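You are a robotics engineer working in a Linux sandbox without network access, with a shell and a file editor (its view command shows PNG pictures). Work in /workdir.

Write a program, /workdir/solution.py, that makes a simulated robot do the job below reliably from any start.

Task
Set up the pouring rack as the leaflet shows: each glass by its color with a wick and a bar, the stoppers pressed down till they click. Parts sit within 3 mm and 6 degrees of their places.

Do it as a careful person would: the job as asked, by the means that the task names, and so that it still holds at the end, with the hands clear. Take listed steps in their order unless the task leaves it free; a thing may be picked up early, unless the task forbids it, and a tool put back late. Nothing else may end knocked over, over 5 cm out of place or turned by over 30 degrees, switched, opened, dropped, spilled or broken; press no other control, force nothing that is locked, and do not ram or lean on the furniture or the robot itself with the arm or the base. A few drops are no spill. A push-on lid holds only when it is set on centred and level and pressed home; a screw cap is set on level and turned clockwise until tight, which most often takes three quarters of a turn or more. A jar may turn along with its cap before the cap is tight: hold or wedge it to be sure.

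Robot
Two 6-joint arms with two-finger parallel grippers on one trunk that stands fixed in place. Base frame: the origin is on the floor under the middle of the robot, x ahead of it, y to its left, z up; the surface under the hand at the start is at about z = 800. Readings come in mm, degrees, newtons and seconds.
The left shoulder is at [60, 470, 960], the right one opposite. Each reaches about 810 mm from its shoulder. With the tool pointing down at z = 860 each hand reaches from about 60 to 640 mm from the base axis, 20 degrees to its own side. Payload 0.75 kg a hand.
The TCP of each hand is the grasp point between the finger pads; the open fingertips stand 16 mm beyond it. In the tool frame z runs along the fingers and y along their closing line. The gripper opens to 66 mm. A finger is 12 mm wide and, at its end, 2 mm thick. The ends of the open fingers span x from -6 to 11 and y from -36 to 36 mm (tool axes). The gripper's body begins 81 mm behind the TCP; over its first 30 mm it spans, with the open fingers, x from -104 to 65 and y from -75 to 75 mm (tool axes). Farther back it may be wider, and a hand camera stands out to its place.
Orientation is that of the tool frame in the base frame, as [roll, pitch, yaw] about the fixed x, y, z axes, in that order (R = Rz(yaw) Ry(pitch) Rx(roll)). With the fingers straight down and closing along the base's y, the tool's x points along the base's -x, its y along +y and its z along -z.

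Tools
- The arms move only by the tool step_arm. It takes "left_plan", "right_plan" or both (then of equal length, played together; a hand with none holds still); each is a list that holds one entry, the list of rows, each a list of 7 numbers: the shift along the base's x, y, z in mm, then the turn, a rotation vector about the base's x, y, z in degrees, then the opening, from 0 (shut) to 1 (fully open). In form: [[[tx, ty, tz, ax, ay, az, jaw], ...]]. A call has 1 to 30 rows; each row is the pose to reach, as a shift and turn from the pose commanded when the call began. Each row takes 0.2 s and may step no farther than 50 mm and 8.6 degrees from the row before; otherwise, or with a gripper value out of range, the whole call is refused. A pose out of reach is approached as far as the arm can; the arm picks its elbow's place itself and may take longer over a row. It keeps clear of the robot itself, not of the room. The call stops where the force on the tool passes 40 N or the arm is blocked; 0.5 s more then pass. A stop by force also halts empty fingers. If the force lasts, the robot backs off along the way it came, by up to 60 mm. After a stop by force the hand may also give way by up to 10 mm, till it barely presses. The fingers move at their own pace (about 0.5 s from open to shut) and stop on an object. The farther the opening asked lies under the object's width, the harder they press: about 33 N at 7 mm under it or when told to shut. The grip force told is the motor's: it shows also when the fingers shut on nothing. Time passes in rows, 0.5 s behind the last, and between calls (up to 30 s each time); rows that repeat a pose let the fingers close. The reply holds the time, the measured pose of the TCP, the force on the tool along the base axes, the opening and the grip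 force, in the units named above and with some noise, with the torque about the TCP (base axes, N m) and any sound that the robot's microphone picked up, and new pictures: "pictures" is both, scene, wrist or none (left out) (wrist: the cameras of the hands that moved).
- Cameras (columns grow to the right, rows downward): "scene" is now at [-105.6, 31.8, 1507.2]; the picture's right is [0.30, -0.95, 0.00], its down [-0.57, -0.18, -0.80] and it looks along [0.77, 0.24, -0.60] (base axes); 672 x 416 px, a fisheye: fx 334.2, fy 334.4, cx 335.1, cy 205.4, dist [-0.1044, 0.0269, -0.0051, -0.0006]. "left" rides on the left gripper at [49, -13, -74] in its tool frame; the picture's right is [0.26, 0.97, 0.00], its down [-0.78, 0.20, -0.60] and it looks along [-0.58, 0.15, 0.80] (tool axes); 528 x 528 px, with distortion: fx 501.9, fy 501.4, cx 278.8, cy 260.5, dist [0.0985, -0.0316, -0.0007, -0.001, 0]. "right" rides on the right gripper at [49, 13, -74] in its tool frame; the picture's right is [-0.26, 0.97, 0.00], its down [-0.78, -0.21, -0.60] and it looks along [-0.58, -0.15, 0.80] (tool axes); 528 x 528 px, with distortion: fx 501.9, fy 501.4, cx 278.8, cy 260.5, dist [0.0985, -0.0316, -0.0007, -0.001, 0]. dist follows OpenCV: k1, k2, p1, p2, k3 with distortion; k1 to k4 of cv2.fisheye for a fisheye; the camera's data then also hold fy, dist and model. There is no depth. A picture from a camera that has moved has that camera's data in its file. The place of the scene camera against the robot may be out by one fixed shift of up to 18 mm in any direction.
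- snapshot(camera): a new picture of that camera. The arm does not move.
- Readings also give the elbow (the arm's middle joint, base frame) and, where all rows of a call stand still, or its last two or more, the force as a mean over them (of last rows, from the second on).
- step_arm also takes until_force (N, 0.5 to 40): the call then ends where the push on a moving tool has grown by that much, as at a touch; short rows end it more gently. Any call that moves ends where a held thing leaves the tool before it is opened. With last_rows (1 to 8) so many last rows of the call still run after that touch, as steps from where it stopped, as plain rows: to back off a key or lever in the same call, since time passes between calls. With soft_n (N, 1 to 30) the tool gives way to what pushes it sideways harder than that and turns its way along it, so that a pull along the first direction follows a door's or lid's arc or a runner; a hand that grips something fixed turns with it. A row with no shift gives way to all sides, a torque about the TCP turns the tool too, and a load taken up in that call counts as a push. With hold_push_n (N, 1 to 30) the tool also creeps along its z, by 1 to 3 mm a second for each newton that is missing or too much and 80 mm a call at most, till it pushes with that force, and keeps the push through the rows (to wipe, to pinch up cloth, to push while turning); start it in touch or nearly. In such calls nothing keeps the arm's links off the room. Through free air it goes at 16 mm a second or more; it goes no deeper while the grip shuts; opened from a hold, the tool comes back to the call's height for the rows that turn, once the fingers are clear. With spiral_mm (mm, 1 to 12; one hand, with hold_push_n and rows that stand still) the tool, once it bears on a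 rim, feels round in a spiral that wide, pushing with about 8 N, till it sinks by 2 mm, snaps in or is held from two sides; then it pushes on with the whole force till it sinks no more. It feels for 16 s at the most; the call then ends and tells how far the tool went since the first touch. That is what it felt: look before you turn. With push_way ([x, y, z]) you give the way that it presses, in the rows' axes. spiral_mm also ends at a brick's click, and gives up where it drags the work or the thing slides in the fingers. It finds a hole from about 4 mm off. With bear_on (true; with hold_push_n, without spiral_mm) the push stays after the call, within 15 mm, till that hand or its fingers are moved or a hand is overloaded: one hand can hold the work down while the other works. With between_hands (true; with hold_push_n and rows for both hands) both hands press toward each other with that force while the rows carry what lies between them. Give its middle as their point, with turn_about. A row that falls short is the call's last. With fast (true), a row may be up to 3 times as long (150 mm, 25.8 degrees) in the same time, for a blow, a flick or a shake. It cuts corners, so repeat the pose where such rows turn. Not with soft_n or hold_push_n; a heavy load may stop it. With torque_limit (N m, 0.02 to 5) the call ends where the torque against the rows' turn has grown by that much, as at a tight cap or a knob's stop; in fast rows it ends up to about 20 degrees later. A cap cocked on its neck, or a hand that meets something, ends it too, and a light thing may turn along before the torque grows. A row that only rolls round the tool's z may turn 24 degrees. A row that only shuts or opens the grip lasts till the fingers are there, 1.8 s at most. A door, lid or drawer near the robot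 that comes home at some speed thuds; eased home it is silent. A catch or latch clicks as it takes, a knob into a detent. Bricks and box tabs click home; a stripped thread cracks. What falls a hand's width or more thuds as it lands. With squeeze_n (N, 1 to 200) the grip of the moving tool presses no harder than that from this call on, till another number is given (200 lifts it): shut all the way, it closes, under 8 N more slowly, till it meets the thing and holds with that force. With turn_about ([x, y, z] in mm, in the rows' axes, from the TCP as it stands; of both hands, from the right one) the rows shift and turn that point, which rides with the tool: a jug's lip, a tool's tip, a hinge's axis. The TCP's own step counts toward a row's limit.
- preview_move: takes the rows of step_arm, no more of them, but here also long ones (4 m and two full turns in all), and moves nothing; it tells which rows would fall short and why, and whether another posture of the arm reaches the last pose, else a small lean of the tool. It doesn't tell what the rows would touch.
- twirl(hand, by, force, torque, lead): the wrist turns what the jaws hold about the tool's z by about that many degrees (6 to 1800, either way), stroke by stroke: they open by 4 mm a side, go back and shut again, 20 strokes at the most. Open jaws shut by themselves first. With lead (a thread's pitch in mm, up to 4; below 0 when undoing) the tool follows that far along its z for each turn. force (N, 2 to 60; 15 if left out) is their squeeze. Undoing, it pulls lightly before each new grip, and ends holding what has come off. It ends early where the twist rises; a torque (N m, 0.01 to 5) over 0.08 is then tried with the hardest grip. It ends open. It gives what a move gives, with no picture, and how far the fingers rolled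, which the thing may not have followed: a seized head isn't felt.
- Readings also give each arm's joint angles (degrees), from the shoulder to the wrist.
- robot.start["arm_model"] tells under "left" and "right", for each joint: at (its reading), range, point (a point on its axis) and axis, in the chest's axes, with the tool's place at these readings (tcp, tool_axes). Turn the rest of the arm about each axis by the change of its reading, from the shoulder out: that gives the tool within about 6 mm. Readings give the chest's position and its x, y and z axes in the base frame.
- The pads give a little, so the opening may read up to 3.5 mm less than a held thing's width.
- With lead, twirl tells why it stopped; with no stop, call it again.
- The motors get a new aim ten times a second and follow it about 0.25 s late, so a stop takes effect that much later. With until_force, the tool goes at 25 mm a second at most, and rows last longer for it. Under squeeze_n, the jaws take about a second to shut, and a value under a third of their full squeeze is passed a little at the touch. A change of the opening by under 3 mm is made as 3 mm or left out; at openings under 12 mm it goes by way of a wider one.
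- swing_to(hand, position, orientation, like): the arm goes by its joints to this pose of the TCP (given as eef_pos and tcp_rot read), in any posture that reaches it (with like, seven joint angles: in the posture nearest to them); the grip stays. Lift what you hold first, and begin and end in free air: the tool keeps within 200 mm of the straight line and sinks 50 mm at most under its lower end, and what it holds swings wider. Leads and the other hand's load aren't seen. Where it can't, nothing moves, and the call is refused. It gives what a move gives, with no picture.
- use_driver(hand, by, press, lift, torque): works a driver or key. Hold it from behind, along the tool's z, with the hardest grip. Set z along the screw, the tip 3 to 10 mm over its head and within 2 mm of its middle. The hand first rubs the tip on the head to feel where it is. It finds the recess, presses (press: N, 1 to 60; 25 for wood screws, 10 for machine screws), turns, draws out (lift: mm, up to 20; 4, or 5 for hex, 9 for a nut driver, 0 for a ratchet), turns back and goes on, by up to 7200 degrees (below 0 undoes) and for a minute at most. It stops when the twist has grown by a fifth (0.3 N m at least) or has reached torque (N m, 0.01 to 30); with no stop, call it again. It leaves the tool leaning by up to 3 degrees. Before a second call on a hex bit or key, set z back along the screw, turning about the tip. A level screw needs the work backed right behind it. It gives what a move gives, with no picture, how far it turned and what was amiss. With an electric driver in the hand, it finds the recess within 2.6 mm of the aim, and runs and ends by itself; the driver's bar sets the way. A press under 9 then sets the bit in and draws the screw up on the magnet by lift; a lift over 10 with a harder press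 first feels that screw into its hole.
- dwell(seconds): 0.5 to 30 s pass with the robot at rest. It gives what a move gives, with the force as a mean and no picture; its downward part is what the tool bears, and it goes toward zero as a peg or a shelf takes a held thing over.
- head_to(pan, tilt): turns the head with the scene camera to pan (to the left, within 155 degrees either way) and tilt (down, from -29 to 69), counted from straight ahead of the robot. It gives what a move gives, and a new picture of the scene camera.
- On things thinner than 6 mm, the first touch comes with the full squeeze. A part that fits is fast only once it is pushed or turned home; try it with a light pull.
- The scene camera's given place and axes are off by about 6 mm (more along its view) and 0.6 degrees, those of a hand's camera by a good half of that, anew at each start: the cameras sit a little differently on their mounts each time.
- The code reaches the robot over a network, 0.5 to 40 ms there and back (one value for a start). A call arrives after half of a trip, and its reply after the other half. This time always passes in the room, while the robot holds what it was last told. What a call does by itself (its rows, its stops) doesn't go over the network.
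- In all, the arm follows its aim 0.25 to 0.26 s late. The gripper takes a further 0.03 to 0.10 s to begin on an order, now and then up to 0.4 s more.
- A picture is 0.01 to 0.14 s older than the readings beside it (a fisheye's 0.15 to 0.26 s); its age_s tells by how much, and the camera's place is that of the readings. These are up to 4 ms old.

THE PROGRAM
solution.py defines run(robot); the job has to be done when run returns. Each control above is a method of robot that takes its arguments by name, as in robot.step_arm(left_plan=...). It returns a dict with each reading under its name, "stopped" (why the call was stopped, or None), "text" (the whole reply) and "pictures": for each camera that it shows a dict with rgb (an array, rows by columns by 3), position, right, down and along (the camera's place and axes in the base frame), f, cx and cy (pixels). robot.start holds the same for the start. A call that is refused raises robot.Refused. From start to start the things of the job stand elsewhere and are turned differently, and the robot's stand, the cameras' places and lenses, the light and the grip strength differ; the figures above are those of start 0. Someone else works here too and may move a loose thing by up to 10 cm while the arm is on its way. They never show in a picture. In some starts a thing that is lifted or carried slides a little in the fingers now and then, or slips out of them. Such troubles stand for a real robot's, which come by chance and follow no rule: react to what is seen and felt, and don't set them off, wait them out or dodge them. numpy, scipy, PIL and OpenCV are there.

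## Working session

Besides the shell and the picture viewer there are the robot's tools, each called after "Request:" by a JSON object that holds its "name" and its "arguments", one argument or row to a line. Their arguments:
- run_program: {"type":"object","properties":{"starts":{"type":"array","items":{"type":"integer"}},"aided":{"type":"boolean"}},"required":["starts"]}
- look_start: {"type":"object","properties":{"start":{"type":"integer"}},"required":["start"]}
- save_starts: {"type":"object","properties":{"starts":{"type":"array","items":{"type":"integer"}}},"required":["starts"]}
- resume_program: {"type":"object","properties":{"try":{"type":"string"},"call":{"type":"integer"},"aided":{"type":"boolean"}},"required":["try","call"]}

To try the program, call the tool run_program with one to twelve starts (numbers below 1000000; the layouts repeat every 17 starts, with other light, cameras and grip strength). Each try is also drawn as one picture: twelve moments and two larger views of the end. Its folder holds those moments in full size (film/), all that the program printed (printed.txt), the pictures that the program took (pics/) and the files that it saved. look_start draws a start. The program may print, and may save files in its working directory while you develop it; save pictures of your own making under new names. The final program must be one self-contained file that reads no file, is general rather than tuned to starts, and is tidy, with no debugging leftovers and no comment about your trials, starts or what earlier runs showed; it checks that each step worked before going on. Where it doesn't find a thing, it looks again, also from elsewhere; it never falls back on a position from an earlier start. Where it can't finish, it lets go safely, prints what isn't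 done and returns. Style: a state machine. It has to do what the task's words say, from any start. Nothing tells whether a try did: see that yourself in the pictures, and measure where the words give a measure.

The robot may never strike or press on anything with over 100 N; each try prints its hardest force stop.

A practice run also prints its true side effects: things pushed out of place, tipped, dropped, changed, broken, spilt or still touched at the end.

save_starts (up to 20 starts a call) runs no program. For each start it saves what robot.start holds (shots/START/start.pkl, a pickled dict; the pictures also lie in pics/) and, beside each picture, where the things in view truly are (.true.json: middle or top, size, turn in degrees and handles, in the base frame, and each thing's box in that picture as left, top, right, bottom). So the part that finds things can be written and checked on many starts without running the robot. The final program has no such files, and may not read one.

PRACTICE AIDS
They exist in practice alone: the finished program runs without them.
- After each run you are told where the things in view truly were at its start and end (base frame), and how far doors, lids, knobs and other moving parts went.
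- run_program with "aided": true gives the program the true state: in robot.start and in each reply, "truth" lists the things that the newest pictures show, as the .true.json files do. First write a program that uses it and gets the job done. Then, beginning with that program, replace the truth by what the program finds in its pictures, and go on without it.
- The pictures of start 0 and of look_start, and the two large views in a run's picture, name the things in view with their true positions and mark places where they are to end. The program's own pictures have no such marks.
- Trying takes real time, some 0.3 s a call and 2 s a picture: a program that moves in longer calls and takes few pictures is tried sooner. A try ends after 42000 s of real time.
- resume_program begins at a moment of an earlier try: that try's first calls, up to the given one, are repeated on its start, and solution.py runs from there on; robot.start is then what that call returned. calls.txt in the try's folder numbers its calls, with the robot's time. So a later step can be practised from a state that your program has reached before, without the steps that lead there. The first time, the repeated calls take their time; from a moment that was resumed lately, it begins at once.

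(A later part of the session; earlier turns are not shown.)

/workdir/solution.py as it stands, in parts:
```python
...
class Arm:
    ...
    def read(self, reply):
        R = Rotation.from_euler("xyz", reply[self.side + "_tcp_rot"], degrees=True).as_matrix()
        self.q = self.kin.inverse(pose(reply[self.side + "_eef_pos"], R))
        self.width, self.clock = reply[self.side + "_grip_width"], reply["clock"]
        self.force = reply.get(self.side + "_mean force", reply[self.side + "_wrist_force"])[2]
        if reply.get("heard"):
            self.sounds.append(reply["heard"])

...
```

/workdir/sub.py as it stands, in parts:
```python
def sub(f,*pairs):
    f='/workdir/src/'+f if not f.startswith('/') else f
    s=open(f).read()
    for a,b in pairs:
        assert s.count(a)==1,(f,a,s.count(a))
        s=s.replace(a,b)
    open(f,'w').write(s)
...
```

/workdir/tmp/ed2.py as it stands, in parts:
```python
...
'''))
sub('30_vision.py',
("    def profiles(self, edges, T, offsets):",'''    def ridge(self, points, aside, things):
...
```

```bash
cd /workdir && export OMP_NUM_THREADS=1 OPENBLAS_NUM_THREADS=1 && cat build.py && python3 build.py && wc -l solution.py && cat src/10_geometry.py src/20_shapes.py && awk 'length>120' solution.py | wc -l && grep -n -i "open(\|pickle\|truth\|debug\|trial\b\|\bstart [0-9]\|layout\|import os\|print(" solution.py; python3 - <<'E'
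import ast,re
src=open('/workdir/solution.py').read(); t=ast.parse(src)
names=[n.name for n in ast.walk(t) if isinstance(n,(ast.FunctionDef,ast.ClassDef))]
names+=[x.id for n in ast.walk(t) if isinstance(n,ast.Assign) for tg in n.targets for x in ast.walk(tg) if isinstance(x,ast.Name) and x.id.isupper()]
names+=[x.attr for n in ast.walk(t) if isinstance(n,ast.Assign) for tg in n.targets for x in ast.walk(tg) if isinstance(x,ast.Attribute)]
print('used once:',[n for n in set(names) if len(re.findall(r'\b'+n+r'\b',src))<2])
print('triple blanks',len(re.findall(r'\n\n\n\n',src)))
E
```

```text
"""python3 build.py [extra.py ...]  -> solution.py (src/* + extras); also writes lib.py (src/* only)"""
import glob,sys
src=''.join(open(f).read() for f in sorted(glob.glob('src/*.py'))).rstrip()+'\n'
open('lib.py','w').write(src)
open('solution.py','w').write(src+''.join('\n\n'+open(f).read() for f in sys.argv[1:]))
1956 solution.py

# ---------------------------------------------------------------------------------- geometry

X, Y, Z = np.eye(3)


def rot(vector):
    """Rotation matrices of rotation vectors."""
    vector = np.asarray(vector, float)
    matrices = Rotation.from_rotvec(vector.reshape(-1, 3), degrees=True).as_matrix()
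    return matrices.reshape(vector.shape[:-1] + (3, 3))


def about(axis, angle):
    return rot(np.multiply.outer(angle, axis))


def rotvec(R):
    return Rotation.from_matrix(R.reshape(-1, 3, 3)).as_rotvec(degrees=True).reshape(R.shape[:-1])


def pose(p=(0, 0, 0), R=np.eye(3)):
    p = np.asarray(p, float)
    T = np.zeros(np.broadcast_shapes(p.shape[:-1], R.shape[:-2]) + (4, 4))
    T[..., :3, :3], T[..., :3, 3], T[..., 3, 3] = R, p, 1
    return T


def upright(p, yaw=0.0):
    return pose(p, about(Z, yaw))


def twist(x):
    """The pose of a shift x[:3] and a turn x[3:]."""
    return pose(x[..., :3], rot(x[..., 3:]))


def untwist(T):
    return np.concatenate([T[..., :3, 3], rotvec(T[..., :3, :3])], -1)


def shifted(T, by):
    return pose(by) @ T


def apply(T, points):
    """A point, or points (n, 3), in the frames T (..., 4, 4)."""
    if points.ndim == 1:
        return T[..., :3, :3] @ points + T[..., :3, 3]
    return points @ np.swapaxes(T[..., :3, :3], -1, -2) + T[..., None, :3, 3]


def unit(v):
    return v / np.maximum(norm(v, axis=-1, keepdims=True), 1e-9)


def heading(v):
    return np.degrees(np.arctan2(v[..., 1], v[..., 0]))


def tilt(T):
    return np.degrees(np.arccos(np.clip(T[..., 2, 2], -1, 1)))


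def pointing(azimuth, lean):
    """Tool axes with the camera toward `azimuth` and the fingers leaning that way from straight down."""
    return about(Z, azimuth) @ about(Y, -np.asarray(lean, float)) @ np.diag([1.0, -1.0, -1.0])


def line(start, end, step=12.0, swing=5.0):
    """Poses from start (left out) to end."""
    shift, turn = end[:3, 3] - start[:3, 3], rotvec(end[:3, :3] @ start[:3, :3].T)
    count = int(max(norm(shift) / step, norm(turn) / swing)) + 1
    part = np.arange(1, count + 1)[:, None] / count
    return pose(start[:3, 3] + part * shift, rot(part * turn) @ start[:3, :3])


def doubt(spread, frame=np.eye(4)):
    """The covariance of a pose that may be off by `spread` along and about the axes of a frame fixed to it."""
    R, p = frame[:3, :3], frame[:3, 3]
    carried = np.block([[R, np.radians(np.cross(p, R.T).T)], [0 * R, R]])
    return carried @ np.diag(np.square(spread)) @ carried.T + 1e-5 * np.eye(6)


# ------------------------------------------------------------------------------------ shapes

class Hull:
    """The convex solid round some corners."""

    def __init__(self, corners):
        self.corners = np.array(corners, float)
        self.planes = np.unique(ConvexHull(self.corners).equations.round(6), axis=0)

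    def distance(self, points):
        heights = self.planes[:, :3] @ points.reshape(-1, 3).T + self.planes[:, 3:]
        return heights.max(0).reshape(points.shape[:-1])

    def edges(self, spacing):
        touching = abs(self.corners @ self.planes[:, :3].T + self.planes[:, 3]) < 1e-2
        return np.vstack([segment(self.corners[i], self.corners[j], spacing)
                          for i, j in itertools.combinations(range(len(touching)), 2)
                          if (touching[i] & touching[j]).sum() > 1])

    def flanks(self, spacing, eye=None):
        return np.zeros((0, 6))


class Taper:
    """An upright cylinder or cone, from radius r0 at height z0 to r1 at z1."""

    def __init__(self, z0, r0, z1, r1, at=(0, 0)):
        self.ends = [(np.r_[at, z0], r0), (np.r_[at, z1], r1)]
        self.middle, self.half = np.r_[at, (z0 + z1) / 2], (z1 - z0) / 2
        self.radius, self.slope = (r0 + r1) / 2, (r1 - r0) / (z1 - z0)

    def distance(self, points):
        x, y, z = np.moveaxis(points - self.middle, -1, 0)
        side = (np.hypot(x, y) - self.radius - self.slope * z) / np.hypot(1, self.slope)
        return np.maximum(side, abs(z) - self.half)

    def edges(self, spacing):
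        return np.vstack([ring(centre, radius, spacing) for centre, radius in self.ends])

    def flanks(self, spacing, eye=None):
        """Lines up its side: all round, or the two that bound it as seen from `eye`."""
        if eye is None:
            angles = np.linspace(0, 360, max(3, int(6.3 * self.radius / spacing)), endpoint=False)
        else:
            eye = eye - self.middle
            cosine = (self.radius + self.slope * eye[2]) / max(norm(eye[:2]), 1e-6)
            if abs(cosine) > 0.95:
                return np.zeros((0, 6))
            angles = heading(eye) + np.degrees(np.arccos(cosine)) * np.array([-1, 1])
        return np.vstack([segment(*(centre + radius * out for centre, radius in self.ends), spacing)
                          for out in about(Z, angles)[..., 0]])


def block(xs, ys, zs):
    return Hull(list(itertools.product(xs, ys, zs)))


def segment(a, b, spacing):
    """Rows of a point and the direction of the edge that it lies on."""
    count = max(2, int(norm(b - a) / spacing))
    return np.c_[a + (np.arange(count)[:, None] + 0.5) / count * (b - a), np.tile(unit(b - a), (count, 1))]


def ring(centre, radius, spacing):
    axes = about(Z, np.linspace(0, 360, max(10, int(6.3 * radius / spacing)), endpoint=False))
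    return np.c_[centre + radius * axes[..., 0], axes[..., 1]]


class Shape:
    """Solids less holes, with painted marks; its origin is the middle of its underside."""

    def __init__(self, solids, holes=(), marks=(), spacing=2.0):
        self.solids, self.holes, self.spacing = solids, holes, spacing
        edges = np.vstack([piece.edges(spacing) for piece in (*solids, *holes)])
        across = unit(np.cross(edges[:, 3:], [0.36, 0.48, 0.8]))
        turns = rot(np.multiply.outer(np.arange(0, 360, 10), edges[:, 3:]))
        filled = (self.distance(edges[:, :3] + 0.3 * (turns @ across[..., None])[..., 0]) < 0).mean(0)
        self.creases = np.vstack([edges[(filled > 0.1) & (filled < 0.44)], *marks])
        self.skin = np.vstack([lines(max(spacing, 6))[:, :3] for solid in solids
                               for lines in (solid.edges, solid.flanks)])
        self.centre = (self.skin.min(0) + self.skin.max(0)) / 2
        self.size = norm(self.skin - self.centre, axis=1).max()

    def distance(self, points):
        """At least so far the points are from it; below zero inside."""
        d = np.min([solid.distance(points) for solid in self.solids], 0)
        for hole in self.holes:
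            d = np.maximum(d, -hole.distance(points))
        return d

    def hides(self, points, eye, margin):
        """Whether the line from each point to the eye comes nearer to it than `margin`."""
        ways, length = unit(eye - points), norm(eye - points, axis=1)
        along = ((self.centre - points) * ways).sum(1)
        open_ = np.flatnonzero(norm(points + along[:, None] * ways - self.centre, axis=1) < self.size + margin)
        gone, hidden = np.maximum(along - self.size - margin, 0.3), np.zeros(len(points), bool)
        end = np.minimum(along + self.size + margin, length - 25)
        while len(open_ := open_[gone[open_] < end[open_]]):
            d = self.distance(points[open_] + gone[open_, None] * ways[open_]) - margin
            hidden[open_] = d < 0
            gone[open_] += np.maximum(d, np.minimum(0.3 + 0.2 * gone[open_], 2.0))
            open_ = open_[d >= 0]
        return hidden

    def outline(self, eye):
        """The edges that are seen from `eye`."""
        flanks = np.vstack([solid.flanks(self.spacing, eye) for solid in self.solids])
        edges = np.vstack([self.creases, flanks[abs(self.distance(flanks[:, :3])) < 0.1]])
        endways = abs((unit(eye - edges[:, :3]) * edges[:, 3:]).sum(1)) > 0.985
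        return edges[~endways & ~self.hides(edges[:, :3], eye, -0.12)]

    def gap(self, poses, other, enough):
        """How near it comes to another shape from each of these poses in that one's frame, up to `enough`."""
        back = inv(poses)
        near = np.maximum(other.distance(apply(poses, self.centre)) - self.size,
                          self.distance(apply(back, other.centre)) - other.size) < enough
        gaps = np.full(len(poses), float(enough))
        if near.any():
            gaps[near] = np.minimum(other.distance(apply(poses[near], self.skin)).min(1),
                                    self.distance(apply(back[near], other.skin)).min(1))
        return np.minimum(gaps, enough)
0
503:        """Narrows a cloud of trial poses down on the best match."""
1489:                print(f"{state.__name__}: {trouble}")
1493:        print("Not done: " + ", ".join(undone) if undone else "The rack is set up.")
1870:            print(f"verify: the {place} {fault}")
used once: []
triple blanks 0
```

```bash
cd /workdir && python3 - <<'E'
from sub import *
sub('30_vision.py',('Narrows a cloud of trial poses down','Narrows a cloud of candidate poses down'))
E
python3 build.py && python3 -c "import ast;ast.parse(open('solution.py').read())" && md5sum solution.py && tail -4 solution.py && cp solution.py tmp/final_040.py
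```

```text
c73509aa1f60ec7b62ce327da3bb9998  solution.py


def run(robot):
    Job(robot).run()
```

Request:
{"name": "run_program", "arguments": {
  "starts": [2040,2041,2042,2043,2044,2045,2046,2047,2048,2049,2050,2051]
}}

```text
start 2040: the program ran to its end; ended at 1782 s after 1057 calls; force stops 0; side effects: pour sign on the floor; picture: runs/040_start2040/film.png
truly, at the start (base frame, mm): pouring rack middle [412.0, 20.0, 814.0], turned -94.0 degrees; pink votive glass middle [501.0, 218.0, 841.0], turned -75.0 degrees; votive wick middle [371.0, 444.0, 857.0], turned -89.0 degrees; wick bar middle [448.0, -131.0, 811.0], turned -94.0 degrees; teal votive glass middle [503.0, 462.0, 841.0], turned 114.0 degrees; votive wick middle [372.0, 366.0, 857.0], turned -89.0 degrees; wick bar middle [475.0, -205.0, 814.0], turned 0.0 degrees; yellow votive glass middle [468.0, 289.0, 841.0], turned -89.0 degrees; votive wick middle [373.0, 288.0, 857.0], turned -89.0 degrees; wick bar middle [530.0, -283.0, 814.0], turned -95.0 degrees; purple votive glass middle [501.0, 365.0, 841.0], turned -116.0 degrees; votive wick middle [374.0, 210.0, 857.0], turned -89.0 degrees; wick bar middle [489.0, -362.0, 814.0], turned -18.0 degrees; scent marker middle [411.0, -228.0, 857.0], turned 51.0 degrees; wick stopper middle [394.0, -164.0, 815.0], turned 47.0 degrees; wick stopper middle [362.0, -270.0, 815.0], turned -132.0 degrees
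truly, at the end (base frame, mm): pouring rack middle [412.0, 20.0, 814.0], turned -94.0 degrees; pink votive glass middle [464.0, 65.0, 849.0], turned -80.0 degrees; wick bar middle [361.0, -25.0, 882.0], turned -94.0 degrees; teal votive glass middle [456.0, -32.0, 849.0], turned 80.0 degrees; wick bar middle [464.0, 65.0, 882.0], turned -94.0 degrees; yellow votive glass middle [367.0, 71.0, 849.0], turned -139.0 degrees; wick bar middle [367.0, 70.0, 882.0], turned -93.0 degrees; purple votive glass middle [362.0, -24.0, 849.0], turned -151.0 degrees; wick bar middle [456.0, -31.0, 882.0], turned 86.0 degrees; glass board middle [423.0, 328.0, 804.0], turned -89.0 degrees; bar board middle [430.0, -270.0, 810.0], turned -90.0 degrees
Not done: marker

start 2041: the program ran to its end; ended at 1458 s after 901 calls; force stops 0; side effects: none; picture: runs/040_start2041/film.png
truly, at the start (base frame, mm): pouring rack middle [350.0, -74.0, 814.0], turned -92.0 degrees; pink votive glass middle [443.0, 85.0, 841.0], turned 18.0 degrees; votive wick middle [317.0, 318.0, 857.0], turned -90.0 degrees; wick bar middle [399.0, -262.0, 814.0], turned 11.0 degrees; teal votive glass middle [454.0, 350.0, 841.0], turned -122.0 degrees; votive wick middle [317.0, 240.0, 857.0], turned -90.0 degrees; wick bar middle [481.0, -285.0, 811.0], turned -79.0 degrees; yellow votive glass middle [413.0, 162.0, 841.0], turned -90.0 degrees; votive wick middle [318.0, 162.0, 857.0], turned -90.0 degrees; wick bar middle [470.0, -369.0, 814.0], turned 92.0 degrees; purple votive glass middle [391.0, 257.0, 841.0], turned 107.0 degrees; votive wick middle [318.0, 84.0, 857.0], turned -90.0 degrees; wick bar middle [444.0, -456.0, 814.0], turned 165.0 degrees; scent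 marker middle [400.0, -531.0, 857.0], turned -180.0 degrees; wick stopper middle [365.0, -201.0, 807.0], turned 130.0 degrees; wick stopper middle [277.0, -360.0, 815.0], turned -134.0 degrees
truly, at the end (base frame, mm): pouring rack middle [350.0, -74.0, 814.0], turned -92.0 degrees; pink votive glass middle [400.0, -28.0, 849.0], turned 42.0 degrees; votive wick middle [300.0, -120.0, 871.0], turned 116.0 degrees; wick bar middle [304.0, -26.0, 882.0], turned -92.0 degrees; teal votive glass middle [397.0, -123.0, 849.0], turned -138.0 degrees; wick bar middle [399.0, -28.0, 882.0], turned 89.0 degrees; yellow votive glass middle [304.0, -26.0, 849.0], turned -166.0 degrees; wick bar middle [300.0, -119.0, 882.0], turned 88.0 degrees; purple votive glass middle [300.0, -119.0, 849.0], turned -105.0 degrees; wick bar middle [397.0, -123.0, 882.0], turned -92.0 degrees; scent marker middle [350.0, -74.0, 866.0], turned 89.0 degrees; bar board middle [374.0, -378.0, 810.0], turned -91.0 degrees; glass board middle [367.0, 201.0, 804.0], turned -90.0 degrees; leaflet middle [608.0, -340.0, 933.0], turned -90.0 degrees
carry: the left arm stopped: stopped in row 6 (left hand): the held thing left the tool; the commanded pose is now the measured one
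The rack is set up.

start 2042: the program ran to its end; ended at 1291 s after 830 calls; force stops 0; side effects: none; picture: runs/040_start2042/film.png
truly, at the start (base frame, mm): pouring rack middle [367.0, 32.0, 814.0], turned -90.0 degrees; pink votive glass middle [430.0, 205.0, 841.0], turned -84.0 degrees; votive wick middle [310.0, 427.0, 857.0], turned -84.0 degrees; wick bar middle [386.0, -129.0, 814.0], turned -1.0 degrees; teal votive glass middle [432.0, 478.0, 841.0], turned -38.0 degrees; votive wick middle [318.0, 350.0, 857.0], turned -84.0 degrees; wick bar middle [435.0, -223.0, 814.0], turned -83.0 degrees; yellow votive glass middle [421.0, 283.0, 841.0], turned -84.0 degrees; votive wick middle [327.0, 272.0, 857.0], turned -84.0 degrees; wick bar middle [395.0, -306.0, 814.0], turned -7.0 degrees; purple votive glass middle [442.0, 366.0, 841.0], turned 30.0 degrees; votive wick middle [335.0, 195.0, 857.0], turned -84.0 degrees; wick bar middle [420.0, -384.0, 814.0], turned 8.0 degrees; scent marker middle [373.0, -248.0, 857.0], turned 37.0 degrees; wick stopper middle [324.0, -206.0, 815.0], turned 18.0 degrees; wick stopper middle [286.0, -424.0, 815.0], turned 13.0 degrees
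truly, at the end (base frame, mm): pouring rack middle [367.0, 32.0, 814.0], turned -90.0 degrees; pink votive glass middle [414.0, 81.0, 849.0], turned -143.0 degrees; wick bar middle [318.0, 78.0, 882.0], turned 91.0 degrees; teal votive glass middle [415.0, -16.0, 849.0], turned -52.0 degrees; votive wick middle [319.0, -16.0, 871.0], turned 48.0 degrees; wick bar middle [414.0, 82.0, 882.0], turned -89.0 degrees; yellow votive glass middle [318.0, 78.0, 849.0], turned -128.0 degrees; wick bar middle [320.0, -16.0, 882.0], turned -90.0 degrees; purple votive glass middle [320.0, -17.0, 849.0], turned -91.0 degrees; wick bar middle [415.0, -16.0, 882.0], turned 91.0 degrees; scent marker middle [367.0, 32.0, 865.0], turned -89.0 degrees; glass board middle [372.0, 317.0, 804.0], turned -84.0 degrees; bar board middle [370.0, -289.0, 810.0], turned -86.0 degrees; rubber stamp middle [550.0, 330.0, 834.0], turned -90.0 degrees
The rack is set up.

start 2043: the program ran to its end; ended at 1341 s after 830 calls; force stops 0; side effects: none; picture: runs/040_start2043/film.png
truly, at the start (base frame, mm): pouring rack middle [374.0, 25.0, 814.0], turned -87.0 degrees; pink votive glass middle [480.0, 199.0, 841.0], turned 107.0 degrees; votive wick middle [323.0, 426.0, 857.0], turned -88.0 degrees; wick bar middle [418.0, -123.0, 811.0], turned 124.0 degrees; teal votive glass middle [449.0, 442.0, 841.0], turned 109.0 degrees; votive wick middle [326.0, 348.0, 857.0], turned -88.0 degrees; wick bar middle [425.0, -205.0, 814.0], turned 0.0 degrees; yellow votive glass middle [424.0, 275.0, 841.0], turned -88.0 degrees; votive wick middle [329.0, 270.0, 857.0], turned -88.0 degrees; wick bar middle [425.0, -265.0, 814.0], turned 0.0 degrees; purple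 votive glass middle [452.0, 362.0, 841.0], turned -91.0 degrees; votive wick middle [333.0, 193.0, 857.0], turned -88.0 degrees; wick bar middle [453.0, -343.0, 814.0], turned -168.0 degrees; scent marker middle [352.0, -158.0, 857.0], turned 132.0 degrees; wick stopper middle [322.0, -116.0, 815.0], turned -90.0 degrees; wick stopper middle [289.0, -200.0, 815.0], turned 86.0 degrees
truly, at the end (base frame, mm): pouring rack middle [374.0, 25.0, 814.0], turned -87.0 degrees; pink votive glass middle [421.0, 75.0, 849.0], turned 169.0 degrees; wick bar middle [421.0, 75.0, 882.0], turned 93.0 degrees; teal votive glass middle [425.0, -22.0, 849.0], turned 98.0 degrees; wick bar middle [329.0, -26.0, 882.0], turned -87.0 degrees; yellow votive glass middle [325.0, 70.0, 849.0], turned 51.0 degrees; votive wick middle [421.0, 75.0, 871.0], turned 50.0 degrees; wick bar middle [426.0, -21.0, 882.0], turned 93.0 degrees; purple votive glass middle [329.0, -26.0, 849.0], turned -149.0 degrees; votive wick middle [325.0, 69.0, 871.0], turned -127.0 degrees; wick bar middle [325.0, 69.0, 882.0], turned -88.0 degrees; scent marker middle [375.0, 24.0, 865.0], turned -88.0 degrees; wick stopper middle [421.0, 75.0, 896.0], turned -158.0 degrees; glass board middle [378.0, 312.0, 804.0], turned -88.0 degrees; bar board middle [380.0, -270.0, 810.0], turned -90.0 degrees
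The rack is set up.

start 2044: the program ran to its end; ended at 1476 s after 928 calls; force stops 0; side effects: none; picture: runs/040_start2044/film.png
truly, at the start (base frame, mm): pouring rack middle [430.0, -130.0, 814.0], turned -90.0 degrees; pink votive glass middle [491.0, 39.0, 841.0], turned -77.0 degrees; votive wick middle [357.0, 277.0, 857.0], turned -87.0 degrees; wick bar middle [474.0, -272.0, 811.0], turned -52.0 degrees; teal votive glass middle [502.0, 310.0, 841.0], turned 89.0 degrees; votive wick middle [361.0, 199.0, 857.0], turned -87.0 degrees; wick bar middle [475.0, -355.0, 814.0], turned 0.0 degrees; yellow votive glass middle [459.0, 126.0, 841.0], turned -87.0 degrees; votive wick middle [364.0, 121.0, 857.0], turned -87.0 degrees; wick bar middle [511.0, -424.0, 814.0], turned 137.0 degrees; purple votive glass middle [451.0, 220.0, 841.0], turned -106.0 degrees; votive wick middle [368.0, 43.0, 857.0], turned -87.0 degrees; wick bar middle [475.0, -475.0, 814.0], turned 0.0 degrees; scent marker middle [389.0, -431.0, 857.0], turned -38.0 degrees; glass board middle [412.0, 162.0, 804.0], turned -87.0 degrees; bar board middle [430.0, -420.0, 810.0], turned -90.0 degrees
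truly, at the end (base frame, mm): pouring rack middle [430.0, -130.0, 814.0], turned -90.0 degrees; pink votive glass middle [478.0, -82.0, 849.0], turned -106.0 degrees; wick bar middle [477.0, -81.0, 882.0], turned -90.0 degrees; teal votive glass middle [479.0, -178.0, 849.0], turned -30.0 degrees; wick bar middle [479.0, -177.0, 882.0], turned -90.0 degrees; yellow votive glass middle [381.0, -81.0, 849.0], turned -88.0 degrees; votive wick middle [382.0, -177.0, 871.0], turned 158.0 degrees; wick bar middle [382.0, -82.0, 882.0], turned 90.0 degrees; purple votive glass middle [383.0, -177.0, 849.0], turned -90.0 degrees; wick bar middle [382.0, -177.0, 882.0], turned -90.0 degrees; scent marker middle [430.0, -129.0, 865.0], turned -89.0 degrees; bar board middle [430.0, -420.0, 810.0], turned -90.0 degrees; glass board middle [412.0, 162.0, 804.0], turned -87.0 degrees
The rack is set up.

start 2045: the program ran to its end; ended at 1443 s after 917 calls; force stops 0; side effects: none; picture: runs/040_start2045/film.png
truly, at the start (base frame, mm): pouring rack middle [430.0, 20.0, 814.0], turned -90.0 degrees; pink votive glass middle [513.0, 178.0, 841.0], turned -47.0 degrees; votive wick middle [371.0, 427.0, 857.0], turned -87.0 degrees; wick bar middle [460.0, -176.0, 814.0], turned -9.0 degrees; teal votive glass middle [486.0, 447.0, 841.0], turned -152.0 degrees; votive wick middle [376.0, 349.0, 857.0], turned -87.0 degrees; wick bar middle [453.0, -221.0, 814.0], turned -172.0 degrees; yellow votive glass middle [462.0, 280.0, 841.0], turned 151.0 degrees; votive wick middle [380.0, 271.0, 857.0], turned -87.0 degrees; wick bar middle [479.0, -293.0, 814.0], turned -3.0 degrees; purple votive glass middle [470.0, 354.0, 841.0], turned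 -87.0 degrees; votive wick middle [384.0, 193.0, 857.0], turned -87.0 degrees; wick bar middle [474.0, -367.0, 814.0], turned 163.0 degrees; scent marker middle [484.0, -106.0, 849.0], turned 124.0 degrees; wick stopper middle [329.0, -101.0, 807.0], turned 36.0 degrees; wick stopper middle [335.0, -226.0, 815.0], turned 131.0 degrees
truly, at the end (base frame, mm): pouring rack middle [430.0, 20.0, 814.0], turned -90.0 degrees; pink votive glass middle [477.0, 67.0, 849.0], turned -34.0 degrees; wick bar middle [476.0, 67.0, 882.0], turned 89.0 degrees; teal votive glass middle [479.0, -29.0, 849.0], turned 178.0 degrees; wick bar middle [382.0, 68.0, 882.0], turned -90.0 degrees; yellow votive glass middle [383.0, 68.0, 849.0], turned -90.0 degrees; wick bar middle [479.0, -28.0, 882.0], turned 89.0 degrees; purple votive glass middle [383.0, -29.0, 849.0], turned 93.0 degrees; votive wick middle [382.0, 68.0, 871.0], turned 18.0 degrees; wick bar middle [383.0, -29.0, 882.0], turned -91.0 degrees; scent marker middle [429.0, 19.0, 865.0], turned 90.0 degrees; bar board middle [434.0, -296.0, 810.0], turned -93.0 degrees; glass board middle [428.0, 313.0, 804.0], turned -87.0 degrees
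The rack is set up.

start 2046: the program ran to its end; ended at 1421 s after 879 calls; force stops 0; side effects: none; picture: runs/040_start2046/film.png
truly, at the start (base frame, mm): pouring rack middle [420.0, -74.0, 814.0], turned 7.0 degrees; pink votive glass middle [481.0, 104.0, 841.0], turned 177.0 degrees; votive wick middle [354.0, 335.0, 857.0], turned -88.0 degrees; wick bar middle [487.0, -213.0, 814.0], turned -10.0 degrees; teal votive glass middle [495.0, 348.0, 841.0], turned 151.0 degrees; votive wick middle [357.0, 257.0, 857.0], turned -88.0 degrees; wick bar middle [509.0, -312.0, 811.0], turned -167.0 degrees; yellow votive glass middle [455.0, 183.0, 841.0], turned -88.0 degrees; votive wick middle [360.0, 179.0, 857.0], turned -88.0 degrees; wick bar middle [472.0, -356.0, 814.0], turned -1.0 degrees; purple votive glass middle [452.0, 261.0, 841.0], turned -88.0 degrees; votive wick middle [364.0, 102.0, 857.0], turned -88.0 degrees; wick bar middle [423.0, -431.0, 814.0], turned -118.0 degrees; scent marker middle [329.0, -327.0, 857.0], turned 64.0 degrees; wick stopper middle [343.0, -280.0, 815.0], turned 42.0 degrees; wick stopper middle [376.0, -413.0, 815.0], turned 37.0 degrees
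truly, at the end (base frame, mm): pouring rack middle [420.0, -74.0, 814.0], turned 7.0 degrees; pink votive glass middle [366.0, -32.0, 849.0], turned -175.0 degrees; wick bar middle [367.0, -33.0, 882.0], turned 7.0 degrees; teal votive glass middle [462.0, -21.0, 849.0], turned 127.0 degrees; wick bar middle [463.0, -21.0, 882.0], turned -173.0 degrees; yellow votive glass middle [379.0, -128.0, 849.0], turned 115.0 degrees; votive wick middle [380.0, -128.0, 871.0], turned 167.0 degrees; wick bar middle [380.0, -128.0, 882.0], turned 7.0 degrees; purple votive glass middle [474.0, -115.0, 849.0], turned -95.0 degrees; wick bar middle [474.0, -115.0, 882.0], turned 7.0 degrees; scent marker middle [421.0, -74.0, 866.0], turned 7.0 degrees; bar board middle [427.0, -361.0, 810.0], turned -91.0 degrees; glass board middle [409.0, 220.0, 804.0], turned -88.0 degrees
The rack is set up.

start 2047: the program ran to its end; ended at 1669 s after 1018 calls; force stops 0; side effects: none; picture: runs/040_start2047/film.png
truly, at the start (base frame, mm): pouring rack middle [435.0, -130.0, 814.0], turned -91.0 degrees; pink votive glass middle [519.0, 66.0, 841.0], turned 165.0 degrees; votive wick middle [357.0, 313.0, 857.0], turned -84.0 degrees; wick bar middle [475.0, -295.0, 814.0], turned 0.0 degrees; teal votive glass middle [436.0, 326.0, 841.0], turned 56.0 degrees; votive wick middle [366.0, 235.0, 857.0], turned -84.0 degrees; wick bar middle [475.0, -355.0, 814.0], turned 0.0 degrees; yellow votive glass middle [456.0, 147.0, 841.0], turned 170.0 degrees; votive wick middle [375.0, 158.0, 857.0], turned -84.0 degrees; wick bar middle [457.0, -440.0, 814.0], turned 73.0 degrees; purple votive glass middle [460.0, 246.0, 841.0], turned -84.0 degrees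; votive wick middle [383.0, 80.0, 857.0], turned -84.0 degrees; wick bar middle [533.0, -515.0, 811.0], turned -77.0 degrees; scent marker middle [414.0, -549.0, 857.0], turned -127.0 degrees; wick stopper middle [357.0, -248.0, 807.0], turned -169.0 degrees; wick stopper middle [399.0, -361.0, 815.0], turned 57.0 degrees
truly, at the end (base frame, mm): pouring rack middle [435.0, -130.0, 814.0], turned -91.0 degrees; pink votive glass middle [485.0, -84.0, 849.0], turned 109.0 degrees; votive wick middle [384.0, -178.0, 871.0], turned -35.0 degrees; wick bar middle [384.0, -178.0, 882.0], turned -91.0 degrees; teal votive glass middle [483.0, -178.0, 849.0], turned -137.0 degrees; wick bar middle [482.0, -178.0, 882.0], turned 88.0 degrees; yellow votive glass middle [387.0, -81.0, 849.0], turned -146.0 degrees; wick bar middle [388.0, -80.0, 882.0], turned -91.0 degrees; purple votive glass middle [385.0, -178.0, 849.0], turned -154.0 degrees; wick bar middle [486.0, -83.0, 882.0], turned 88.0 degrees; scent marker middle [435.0, -130.0, 865.0], turned 89.0 degrees; bar board middle [429.0, -420.0, 810.0], turned -90.0 degrees; glass board middle [420.0, 202.0, 804.0], turned -84.0 degrees
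pick: the fingers touch something on their way to the purple stopper
The rack is set up.

start 2048: the program ran to its end; ended at 1340 s after 869 calls; force stops 0; side effects: none; picture: runs/040_start2048/film.png
truly, at the start (base frame, mm): pouring rack middle [393.0, -27.0, 814.0], turned -88.0 degrees; pink votive glass middle [430.0, 122.0, 841.0], turned -93.0 degrees; votive wick middle [323.0, 381.0, 857.0], turned -94.0 degrees; wick bar middle [430.0, -183.0, 814.0], turned -52.0 degrees; teal votive glass middle [412.0, 431.0, 838.0], turned -149.0 degrees; votive wick middle [318.0, 303.0, 857.0], turned -94.0 degrees; wick bar middle [408.0, -255.0, 814.0], turned 3.0 degrees; yellow votive glass middle [386.0, 230.0, 841.0], turned -93.0 degrees; votive wick middle [313.0, 226.0, 857.0], turned -94.0 degrees; wick bar middle [411.0, -315.0, 814.0], turned 3.0 degrees; purple votive glass middle [413.0, 297.0, 841.0], turned -94.0 degrees; votive wick middle [308.0, 148.0, 857.0], turned -94.0 degrees; wick bar middle [414.0, -375.0, 814.0], turned 3.0 degrees; scent marker middle [460.0, -420.0, 857.0], turned 55.0 degrees; wick stopper middle [341.0, -178.0, 815.0], turned -90.0 degrees; wick stopper middle [335.0, -326.0, 815.0], turned -43.0 degrees
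truly, at the end (base frame, mm): pouring rack middle [393.0, -27.0, 814.0], turned -88.0 degrees; pink votive glass middle [441.0, 22.0, 849.0], turned -91.0 degrees; wick bar middle [348.0, -77.0, 882.0], turned -87.0 degrees; teal votive glass middle [444.0, -74.0, 849.0], turned 41.0 degrees; votive wick middle [348.0, -76.0, 871.0], turned 117.0 degrees; wick bar middle [441.0, 23.0, 882.0], turned 92.0 degrees; yellow votive glass middle [345.0, 18.0, 849.0], turned -1.0 degrees; wick bar middle [345.0, 18.0, 882.0], turned 93.0 degrees; purple votive glass middle [348.0, -77.0, 849.0], turned -104.0 degrees; votive wick middle [344.0, 18.0, 871.0], turned -173.0 degrees; wick bar middle [444.0, -74.0, 882.0], turned 92.0 degrees; scent marker middle [394.0, -27.0, 866.0], turned -88.0 degrees; wick stopper middle [441.0, 22.0, 896.0], turned 167.0 degrees; bar board middle [366.0, -322.0, 810.0], turned -87.0 degrees; glass board middle [365.0, 261.0, 804.0], turned -94.0 degrees; rubber stamp middle [550.0, 280.0, 834.0], turned -90.0 degrees
pick: the fingers shut to 0.0 mm on the yellow stopper
The rack is set up.

start 2049: the program ran to its end; ended at 1435 s after 913 calls; force stops 0; side effects: none; picture: runs/040_start2049/film.png
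truly, at the start (base frame, mm): pouring rack middle [429.0, -88.0, 814.0], turned -87.0 degrees; pink votive glass middle [507.0, 66.0, 841.0], turned -61.0 degrees; votive wick middle [361.0, 329.0, 857.0], turned -89.0 degrees; wick bar middle [452.0, -243.0, 814.0], turned 19.0 degrees; teal votive glass middle [479.0, 373.0, 841.0], turned 31.0 degrees; votive wick middle [362.0, 251.0, 857.0], turned -89.0 degrees; wick bar middle [475.0, -305.0, 814.0], turned 0.0 degrees; yellow votive glass middle [445.0, 179.0, 841.0], turned 87.0 degrees; votive wick middle [363.0, 173.0, 857.0], turned -89.0 degrees; wick bar middle [475.0, -365.0, 814.0], turned 0.0 degrees; purple votive glass middle [491.0, 288.0, 841.0], turned 168.0 degrees; votive wick middle [364.0, 95.0, 857.0], turned -89.0 degrees; wick bar middle [486.0, -437.0, 814.0], turned -167.0 degrees; scent marker middle [523.0, -244.0, 857.0], turned 156.0 degrees; wick stopper middle [357.0, -282.0, 815.0], turned -81.0 degrees; wick stopper middle [403.0, -304.0, 815.0], turned -67.0 degrees
truly, at the end (base frame, mm): pouring rack middle [429.0, -88.0, 814.0], turned -87.0 degrees; pink votive glass middle [474.0, -39.0, 849.0], turned -59.0 degrees; votive wick middle [384.0, -139.0, 871.0], turned -39.0 degrees; wick bar middle [384.0, -140.0, 882.0], turned -87.0 degrees; teal votive glass middle [478.0, -134.0, 849.0], turned -131.0 degrees; wick bar middle [474.0, -38.0, 882.0], turned 93.0 degrees; yellow votive glass middle [379.0, -43.0, 849.0], turned 120.0 degrees; wick bar middle [378.0, -43.0, 882.0], turned 93.0 degrees; purple votive glass middle [384.0, -139.0, 849.0], turned 32.0 degrees; wick bar middle [478.0, -134.0, 882.0], turned -87.0 degrees; scent marker middle [429.0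, -88.0, 865.0], turned 93.0 degrees; bar board middle [430.0, -370.0, 810.0], turned -90.0 degrees; glass board middle [412.0, 213.0, 804.0], turned -89.0 degrees
The rack is set up.

start 2050: the program ran to its end; ended at 1631 s after 995 calls; force stops 0; side effects: none; picture: runs/040_start2050/film.png
truly, at the start (base frame, mm): pouring rack middle [434.0, -18.0, 814.0], turned -86.0 degrees; pink votive glass middle [433.0, 167.0, 841.0], turned -102.0 degrees; wick bar middle [515.0, -202.0, 814.0], turned -125.0 degrees; teal votive glass middle [517.0, 414.0, 841.0], turned -154.0 degrees; votive wick middle [369.0, 335.0, 857.0], turned -94.0 degrees; wick bar middle [475.0, -255.0, 814.0], turned 0.0 degrees; yellow votive glass middle [489.0, 257.0, 841.0], turned -12.0 degrees; votive wick middle [363.0, 257.0, 857.0], turned -94.0 degrees; wick bar middle [475.0, -315.0, 814.0], turned 0.0 degrees; purple votive glass middle [464.0, 327.0, 841.0], turned -94.0 degrees; votive wick middle [358.0, 179.0, 857.0], turned -94.0 degrees; wick bar middle [511.0, -365.0, 814.0], turned -31.0 degrees; scent marker middle [446.0, -185.0, 857.0], turned -96.0 degrees; wick stopper middle [358.0, -148.0, 807.0], turned 90.0 degrees; wick stopper middle [391.0, -245.0, 815.0], turned 42.0 degrees; wick stopper middle [312.0, -271.0, 807.0], turned 47.0 degrees
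truly, at the end (base frame, mm): pouring rack middle [434.0, -18.0, 814.0], turned -86.0 degrees; pink votive glass middle [478.0, 34.0, 849.0], turned -95.0 degrees; votive wick middle [390.0, -69.0, 871.0], turned 120.0 degrees; wick bar middle [478.0, 35.0, 882.0], turned -86.0 degrees; teal votive glass middle [486.0, -63.0, 849.0], turned -177.0 degrees; wick bar middle [390.0, -69.0, 882.0], turned -86.0 degrees; yellow votive glass middle [383.0, 28.0, 849.0], turned -80.0 degrees; wick bar middle [383.0, 28.0, 882.0], turned 93.0 degrees; purple votive glass middle [390.0, -70.0, 849.0], turned 60.0 degrees; wick bar middle [485.0, -62.0, 882.0], turned 94.0 degrees; scent marker middle [435.0, -17.0, 865.0], turned -86.0 degrees; wick stopper middle [390.0, -69.0, 896.0], turned 151.0 degrees; glass board middle [416.0, 292.0, 804.0], turned -94.0 degrees; bar board middle [430.0, -320.0, 810.0], turned -90.0 degrees
pick: the left arm stopped: stopped in row 6 (left hand): the held thing left the tool; the commanded pose is now the measured one
The rack is set up.

start 2051: the program ran to its end; ended at 1399 s after 909 calls; force stops 0; side effects: none; picture: runs/040_start2051/film.png
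truly, at the start (base frame, mm): pouring rack middle [401.0, -38.0, 814.0], turned -93.0 degrees; pink votive glass middle [479.0, 115.0, 841.0], turned 13.0 degrees; votive wick middle [367.0, 358.0, 857.0], turned -86.0 degrees; wick bar middle [484.0, -201.0, 814.0], turned -1.0 degrees; teal votive glass middle [433.0, 392.0, 841.0], turned -17.0 degrees; votive wick middle [372.0, 281.0, 857.0], turned -86.0 degrees; wick bar middle [458.0, -279.0, 814.0], turned -8.0 degrees; yellow votive glass middle [473.0, 210.0, 841.0], turned -86.0 degrees; votive wick middle [378.0, 203.0, 857.0], turned -86.0 degrees; wick bar middle [481.0, -321.0, 814.0], turned -1.0 degrees; purple votive glass middle [461.0, 281.0, 841.0], turned -76.0 degrees; votive wick middle [384.0, 125.0, 857.0], turned -86.0 degrees; wick bar middle [480.0, -381.0, 814.0], turned -1.0 degrees; scent marker middle [321.0, -271.0, 849.0], turned 126.0 degrees; wick stopper middle [345.0, -222.0, 815.0], turned 70.0 degrees; wick stopper middle [320.0, -317.0, 807.0], turned -169.0 degrees
truly, at the end (base frame, mm): pouring rack middle [401.0, -38.0, 814.0], turned -93.0 degrees; pink votive glass middle [451.0, 7.0, 849.0], turned 56.0 degrees; votive wick middle [352.0, -83.0, 871.0], turned 142.0 degrees; wick bar middle [446.0, -88.0, 882.0], turned 88.0 degrees; teal votive glass middle [447.0, -89.0, 849.0], turned 131.0 degrees; wick bar middle [355.0, 12.0, 882.0], turned -93.0 degrees; yellow votive glass middle [355.0, 12.0, 849.0], turned -148.0 degrees; votive wick middle [355.0, 12.0, 871.0], turned -177.0 degrees; wick bar middle [352.0, -83.0, 882.0], turned -93.0 degrees; purple votive glass middle [352.0, -84.0, 849.0], turned 87.0 degrees; wick bar middle [451.0, 8.0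, 882.0], turned 87.0 degrees; scent marker middle [401.0, -39.0, 865.0], turned 87.0 degrees; bar board middle [436.0, -325.0, 810.0], turned -91.0 degrees; glass board middle [425.0, 245.0, 804.0], turned -86.0 degrees
The rack is set up.
```

View /workdir/runs/040_start2040/film.png

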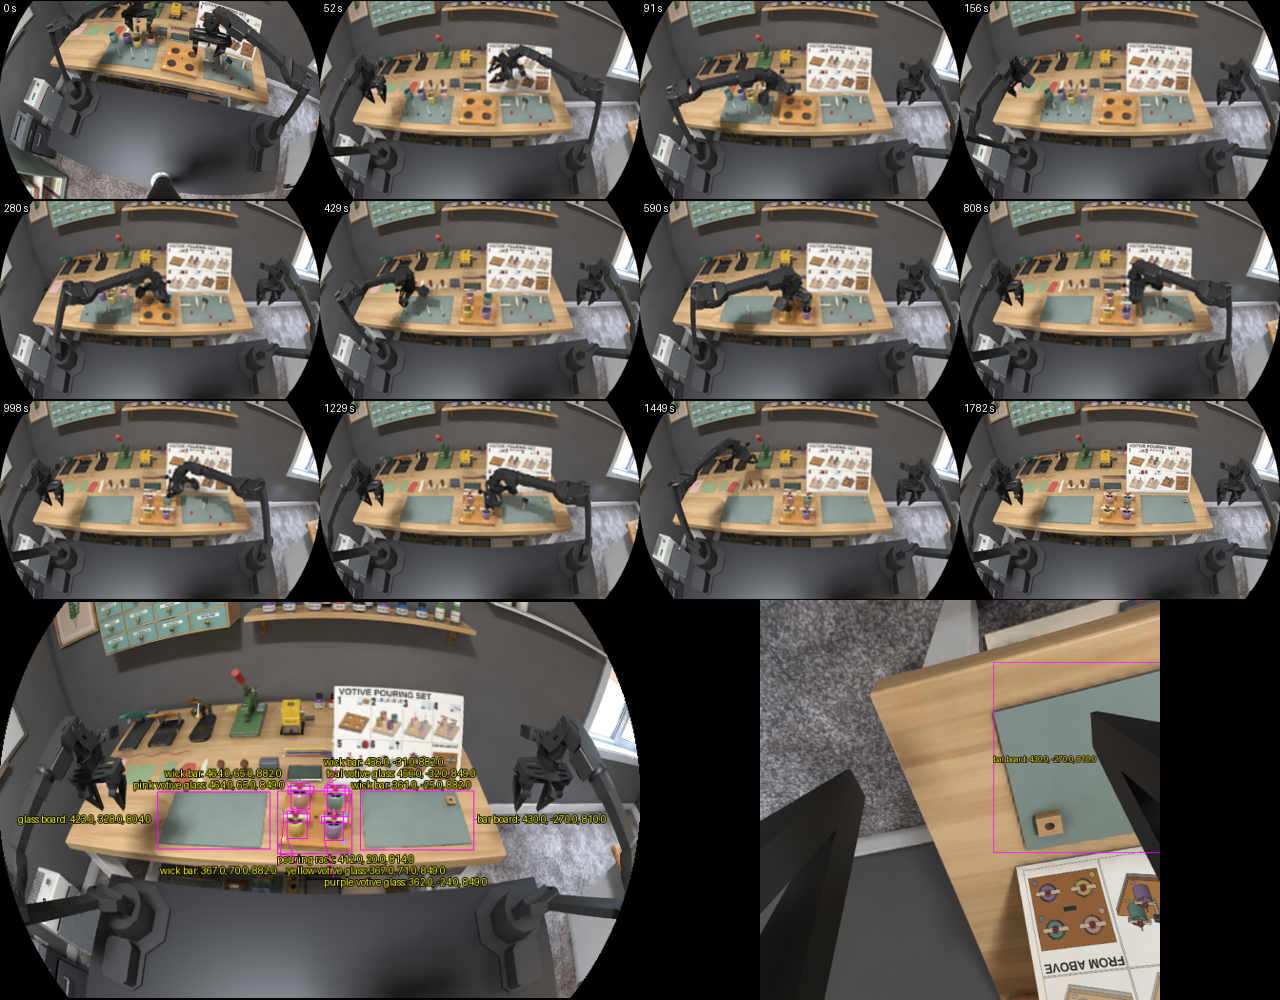

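```bash
cd /workdir; ls runs/040_start2040 runs/040_start2040/film; grep -c . runs/040_start2040/calls.txt; grep -v "step_arm$\|snapshot$" runs/040_start2040/calls.txt | head; ls runs/040_start2040/pics | grep png | tr '\n' ' ' | tail -c 3600; cat runs/040_start2040/pics/$(ls runs/040_start2040/pics | grep json | tail -1)
```

```text
runs/040_start2040:
calls.txt
film
film.png
pics
printed.txt
solution.py

runs/040_start2040/film:
00_0s.png
01_52s.png
02_91s.png
03_156s.png
04_280s.png
05_429s.png
06_590s.png
07_808s.png
08_998s.png
09_1229s.png
10_1449s.png
11_1782s.png
1057
3 9.7 s head_to
ng 1014_right.png 1016_right.png 1021_right.png 1023_right.png 1025_right.png 1027_right.png 1029_right.png 1032_right.png 1034_right.png 1036_right.png 1038_right.png 103_left.png 1040_right.png 1042_right.png 1044_right.png 1046_right.png 1048_right.png 1051_right.png 1056_left.png 1058_left.png 105_left.png 1060_left.png 1063_left.png 1065_left.png 1068_left.png 1070_left.png 1072_left.png 1074_left.png 1076_left.png 1078_left.png 1080_left.png 1082_left.png 1087_left.png 1090_left.png 1092_left.png 1094_left.png 1096_left.png 1098_left.png 1100_left.png 1102_left.png 1104_left.png 1106_left.png 1108_left.png 110_right.png 1111_left.png 1113_left.png 1115_left.png 1117_left.png 112_right.png 115_right.png 117_right.png 119_right.png 121_right.png 125_right.png 127_right.png 130_right.png 132_right.png 134_right.png 136_right.png 139_right.png 145_left.png 147_left.png 150_left.png 157_left.png 161_left.png 163_left.png 169_left.png 178_left.png 180_left.png 182_left.png 184_left.png 186_left.png 194_left.png 196_left.png 198_left.png 204_left.png 213_left.png 215_left.png 217_left.png 219_left.png 222_left.png 229_left.png 231_left.png 233_left.png 240_left.png 248_left.png 250_left.png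 253_left.png 255_left.png 257_left.png 264_left.png 266_left.png 268_left.png 275_left.png 282_left.png 284_left.png 288_left.png 290_left.png 293_left.png 300_left.png 303_left.png 306_left.png 312_left.png 318_left.png 320_left.png 324_left.png 326_left.png 329_left.png 336_left.png 339_left.png 341_left.png 348_left.png 351_left.png 356_left.png 358_left.png 363_left.png 365_left.png 368_left.png 375_left.png 381_left.png 383_left.png 389_left.png 394_left.png 402_left.png 405_left.png 407_left.png 409_left.png 412_left.png 419_left.png 421_left.png 423_left.png 430_left.png 437_left.png 439_left.png 444_right.png 446_right.png 450_right.png 457_right.png 460_right.png 462_right.png 468_right.png 483_right.png 485_right.png 490_right.png 492_right.png 495_right.png 503_right.png 508_right.png 510_right.png 516_right.png 538_right.png 540_right.png 542_right.png 544_right.png 547_right.png 554_right.png 556_right.png 558_right.png 565_right.png 578_right.png 580_right.png 585_right.png 588_right.png 591_right.png 598_right.png 604_right.png 611_right.png 613_right.png 616_right.png 624_right.png 626_right.png 628_right.png 634_right.png 654_right.png 656_right.png 660_right.png 662_right.png 665_right.png 672_right.png 675_right.png 677_right.png 683_right.png 703_right.png 705_right.png 710_right.png 712_right.png 715_right.png 722_right.png 728_right.png 730_right.png 736_right.png 757_right.png 759_right.png 765_right.png 767_right.png 770_right.png 777_right.png 782_right.png 784_right.png 790_right.png 812_right.png 814_right.png 817_right.png 819_right.png 822_right.png 829_right.png 832_right.png 834_right.png 840_right.png 862_right.png 864_right.png 867_right.png 869_right.png 872_right.png 879_right.png 885_right.png 892_right.png 894_right.png 896_right.png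 898_right.png 901_right.png 905_right.png 907_right.png 909_right.png 911_right.png 913_right.png 915_right.png 917_right.png 919_right.png 921_right.png 923_right.png 925_right.png 927_right.png 929_right.png 933_right.png 935_right.png 938_right.png 942_left.png 944_left.png 946_left.png 949_left.png 951_left.png 953_left.png 955_left.png 957_left.png 959_left.png 963_left.png 965_left.png 967_left.png 970_left.png 972_left.png 974_left.png 976_left.png 978_left.png 980_left.png 983_left.png 985_left.png 987_left.png 989_left.png 991_left.png 993_left.png 995_left.png 997_left.png {"position": [528.8, 498.6, 1055.9], "right": [0.5195, 0.8523, 0.0612], "down": [0.6616, -0.4466, 0.6022], "along": [0.5406, -0.2724, -0.796], "f": 501.9, "cx": 278.8, "cy": 260.5, "fy": 501.4, "dist": [0.0985, -0.0316, -0.0007, -0.001, 0], "model": "radial", "age_s": 0.047}
```

```bash
cd /workdir && cat mont.py; cd runs/040_start2040; python3 ../../mont.py /workdir/tmp/a.png 4 $(for i in 812 814 817 819 822 829 862 864 867 869 872 879 885 892 894 896; do echo pics/${i}_right.png; done); python3 - <<'E'
import cv2
a=cv2.imread('/workdir/tmp/a.png'); print(a.shape); s=1400/a.shape[1]; cv2.imwrite('/workdir/tmp/a.png',cv2.resize(a,None,fx=s,fy=s,interpolation=cv2.INTER_AREA))
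E
```

```text
import sys,glob
from PIL import Image, ImageDraw
def mont(fs,out,cols=3,rot=True,size=None):
    ims=[Image.open(f).convert('RGB') for f in fs]
    ims=[i.rotate(180) if rot and i.size[0]==i.size[1] else i for i in ims]
    if size: ims=[i.resize((size,int(size*i.size[1]/i.size[0]))) for i in ims]
    w=max(i.size[0] for i in ims);h=max(i.size[1] for i in ims)
    im=Image.new('RGB',(w*cols,h*((len(ims)+cols-1)//cols)))
    for k,(i,f) in enumerate(zip(ims,fs)):
        ImageDraw.Draw(i).text((4,4),f.split('/')[-1],fill=(255,255,0))
        im.paste(i,((k%cols)*w,(k//cols)*h))
    im.save(out)
if __name__=='__main__':
    mont(sys.argv[3:],sys.argv[1],int(sys.argv[2]))
(2112, 2112, 3)
```

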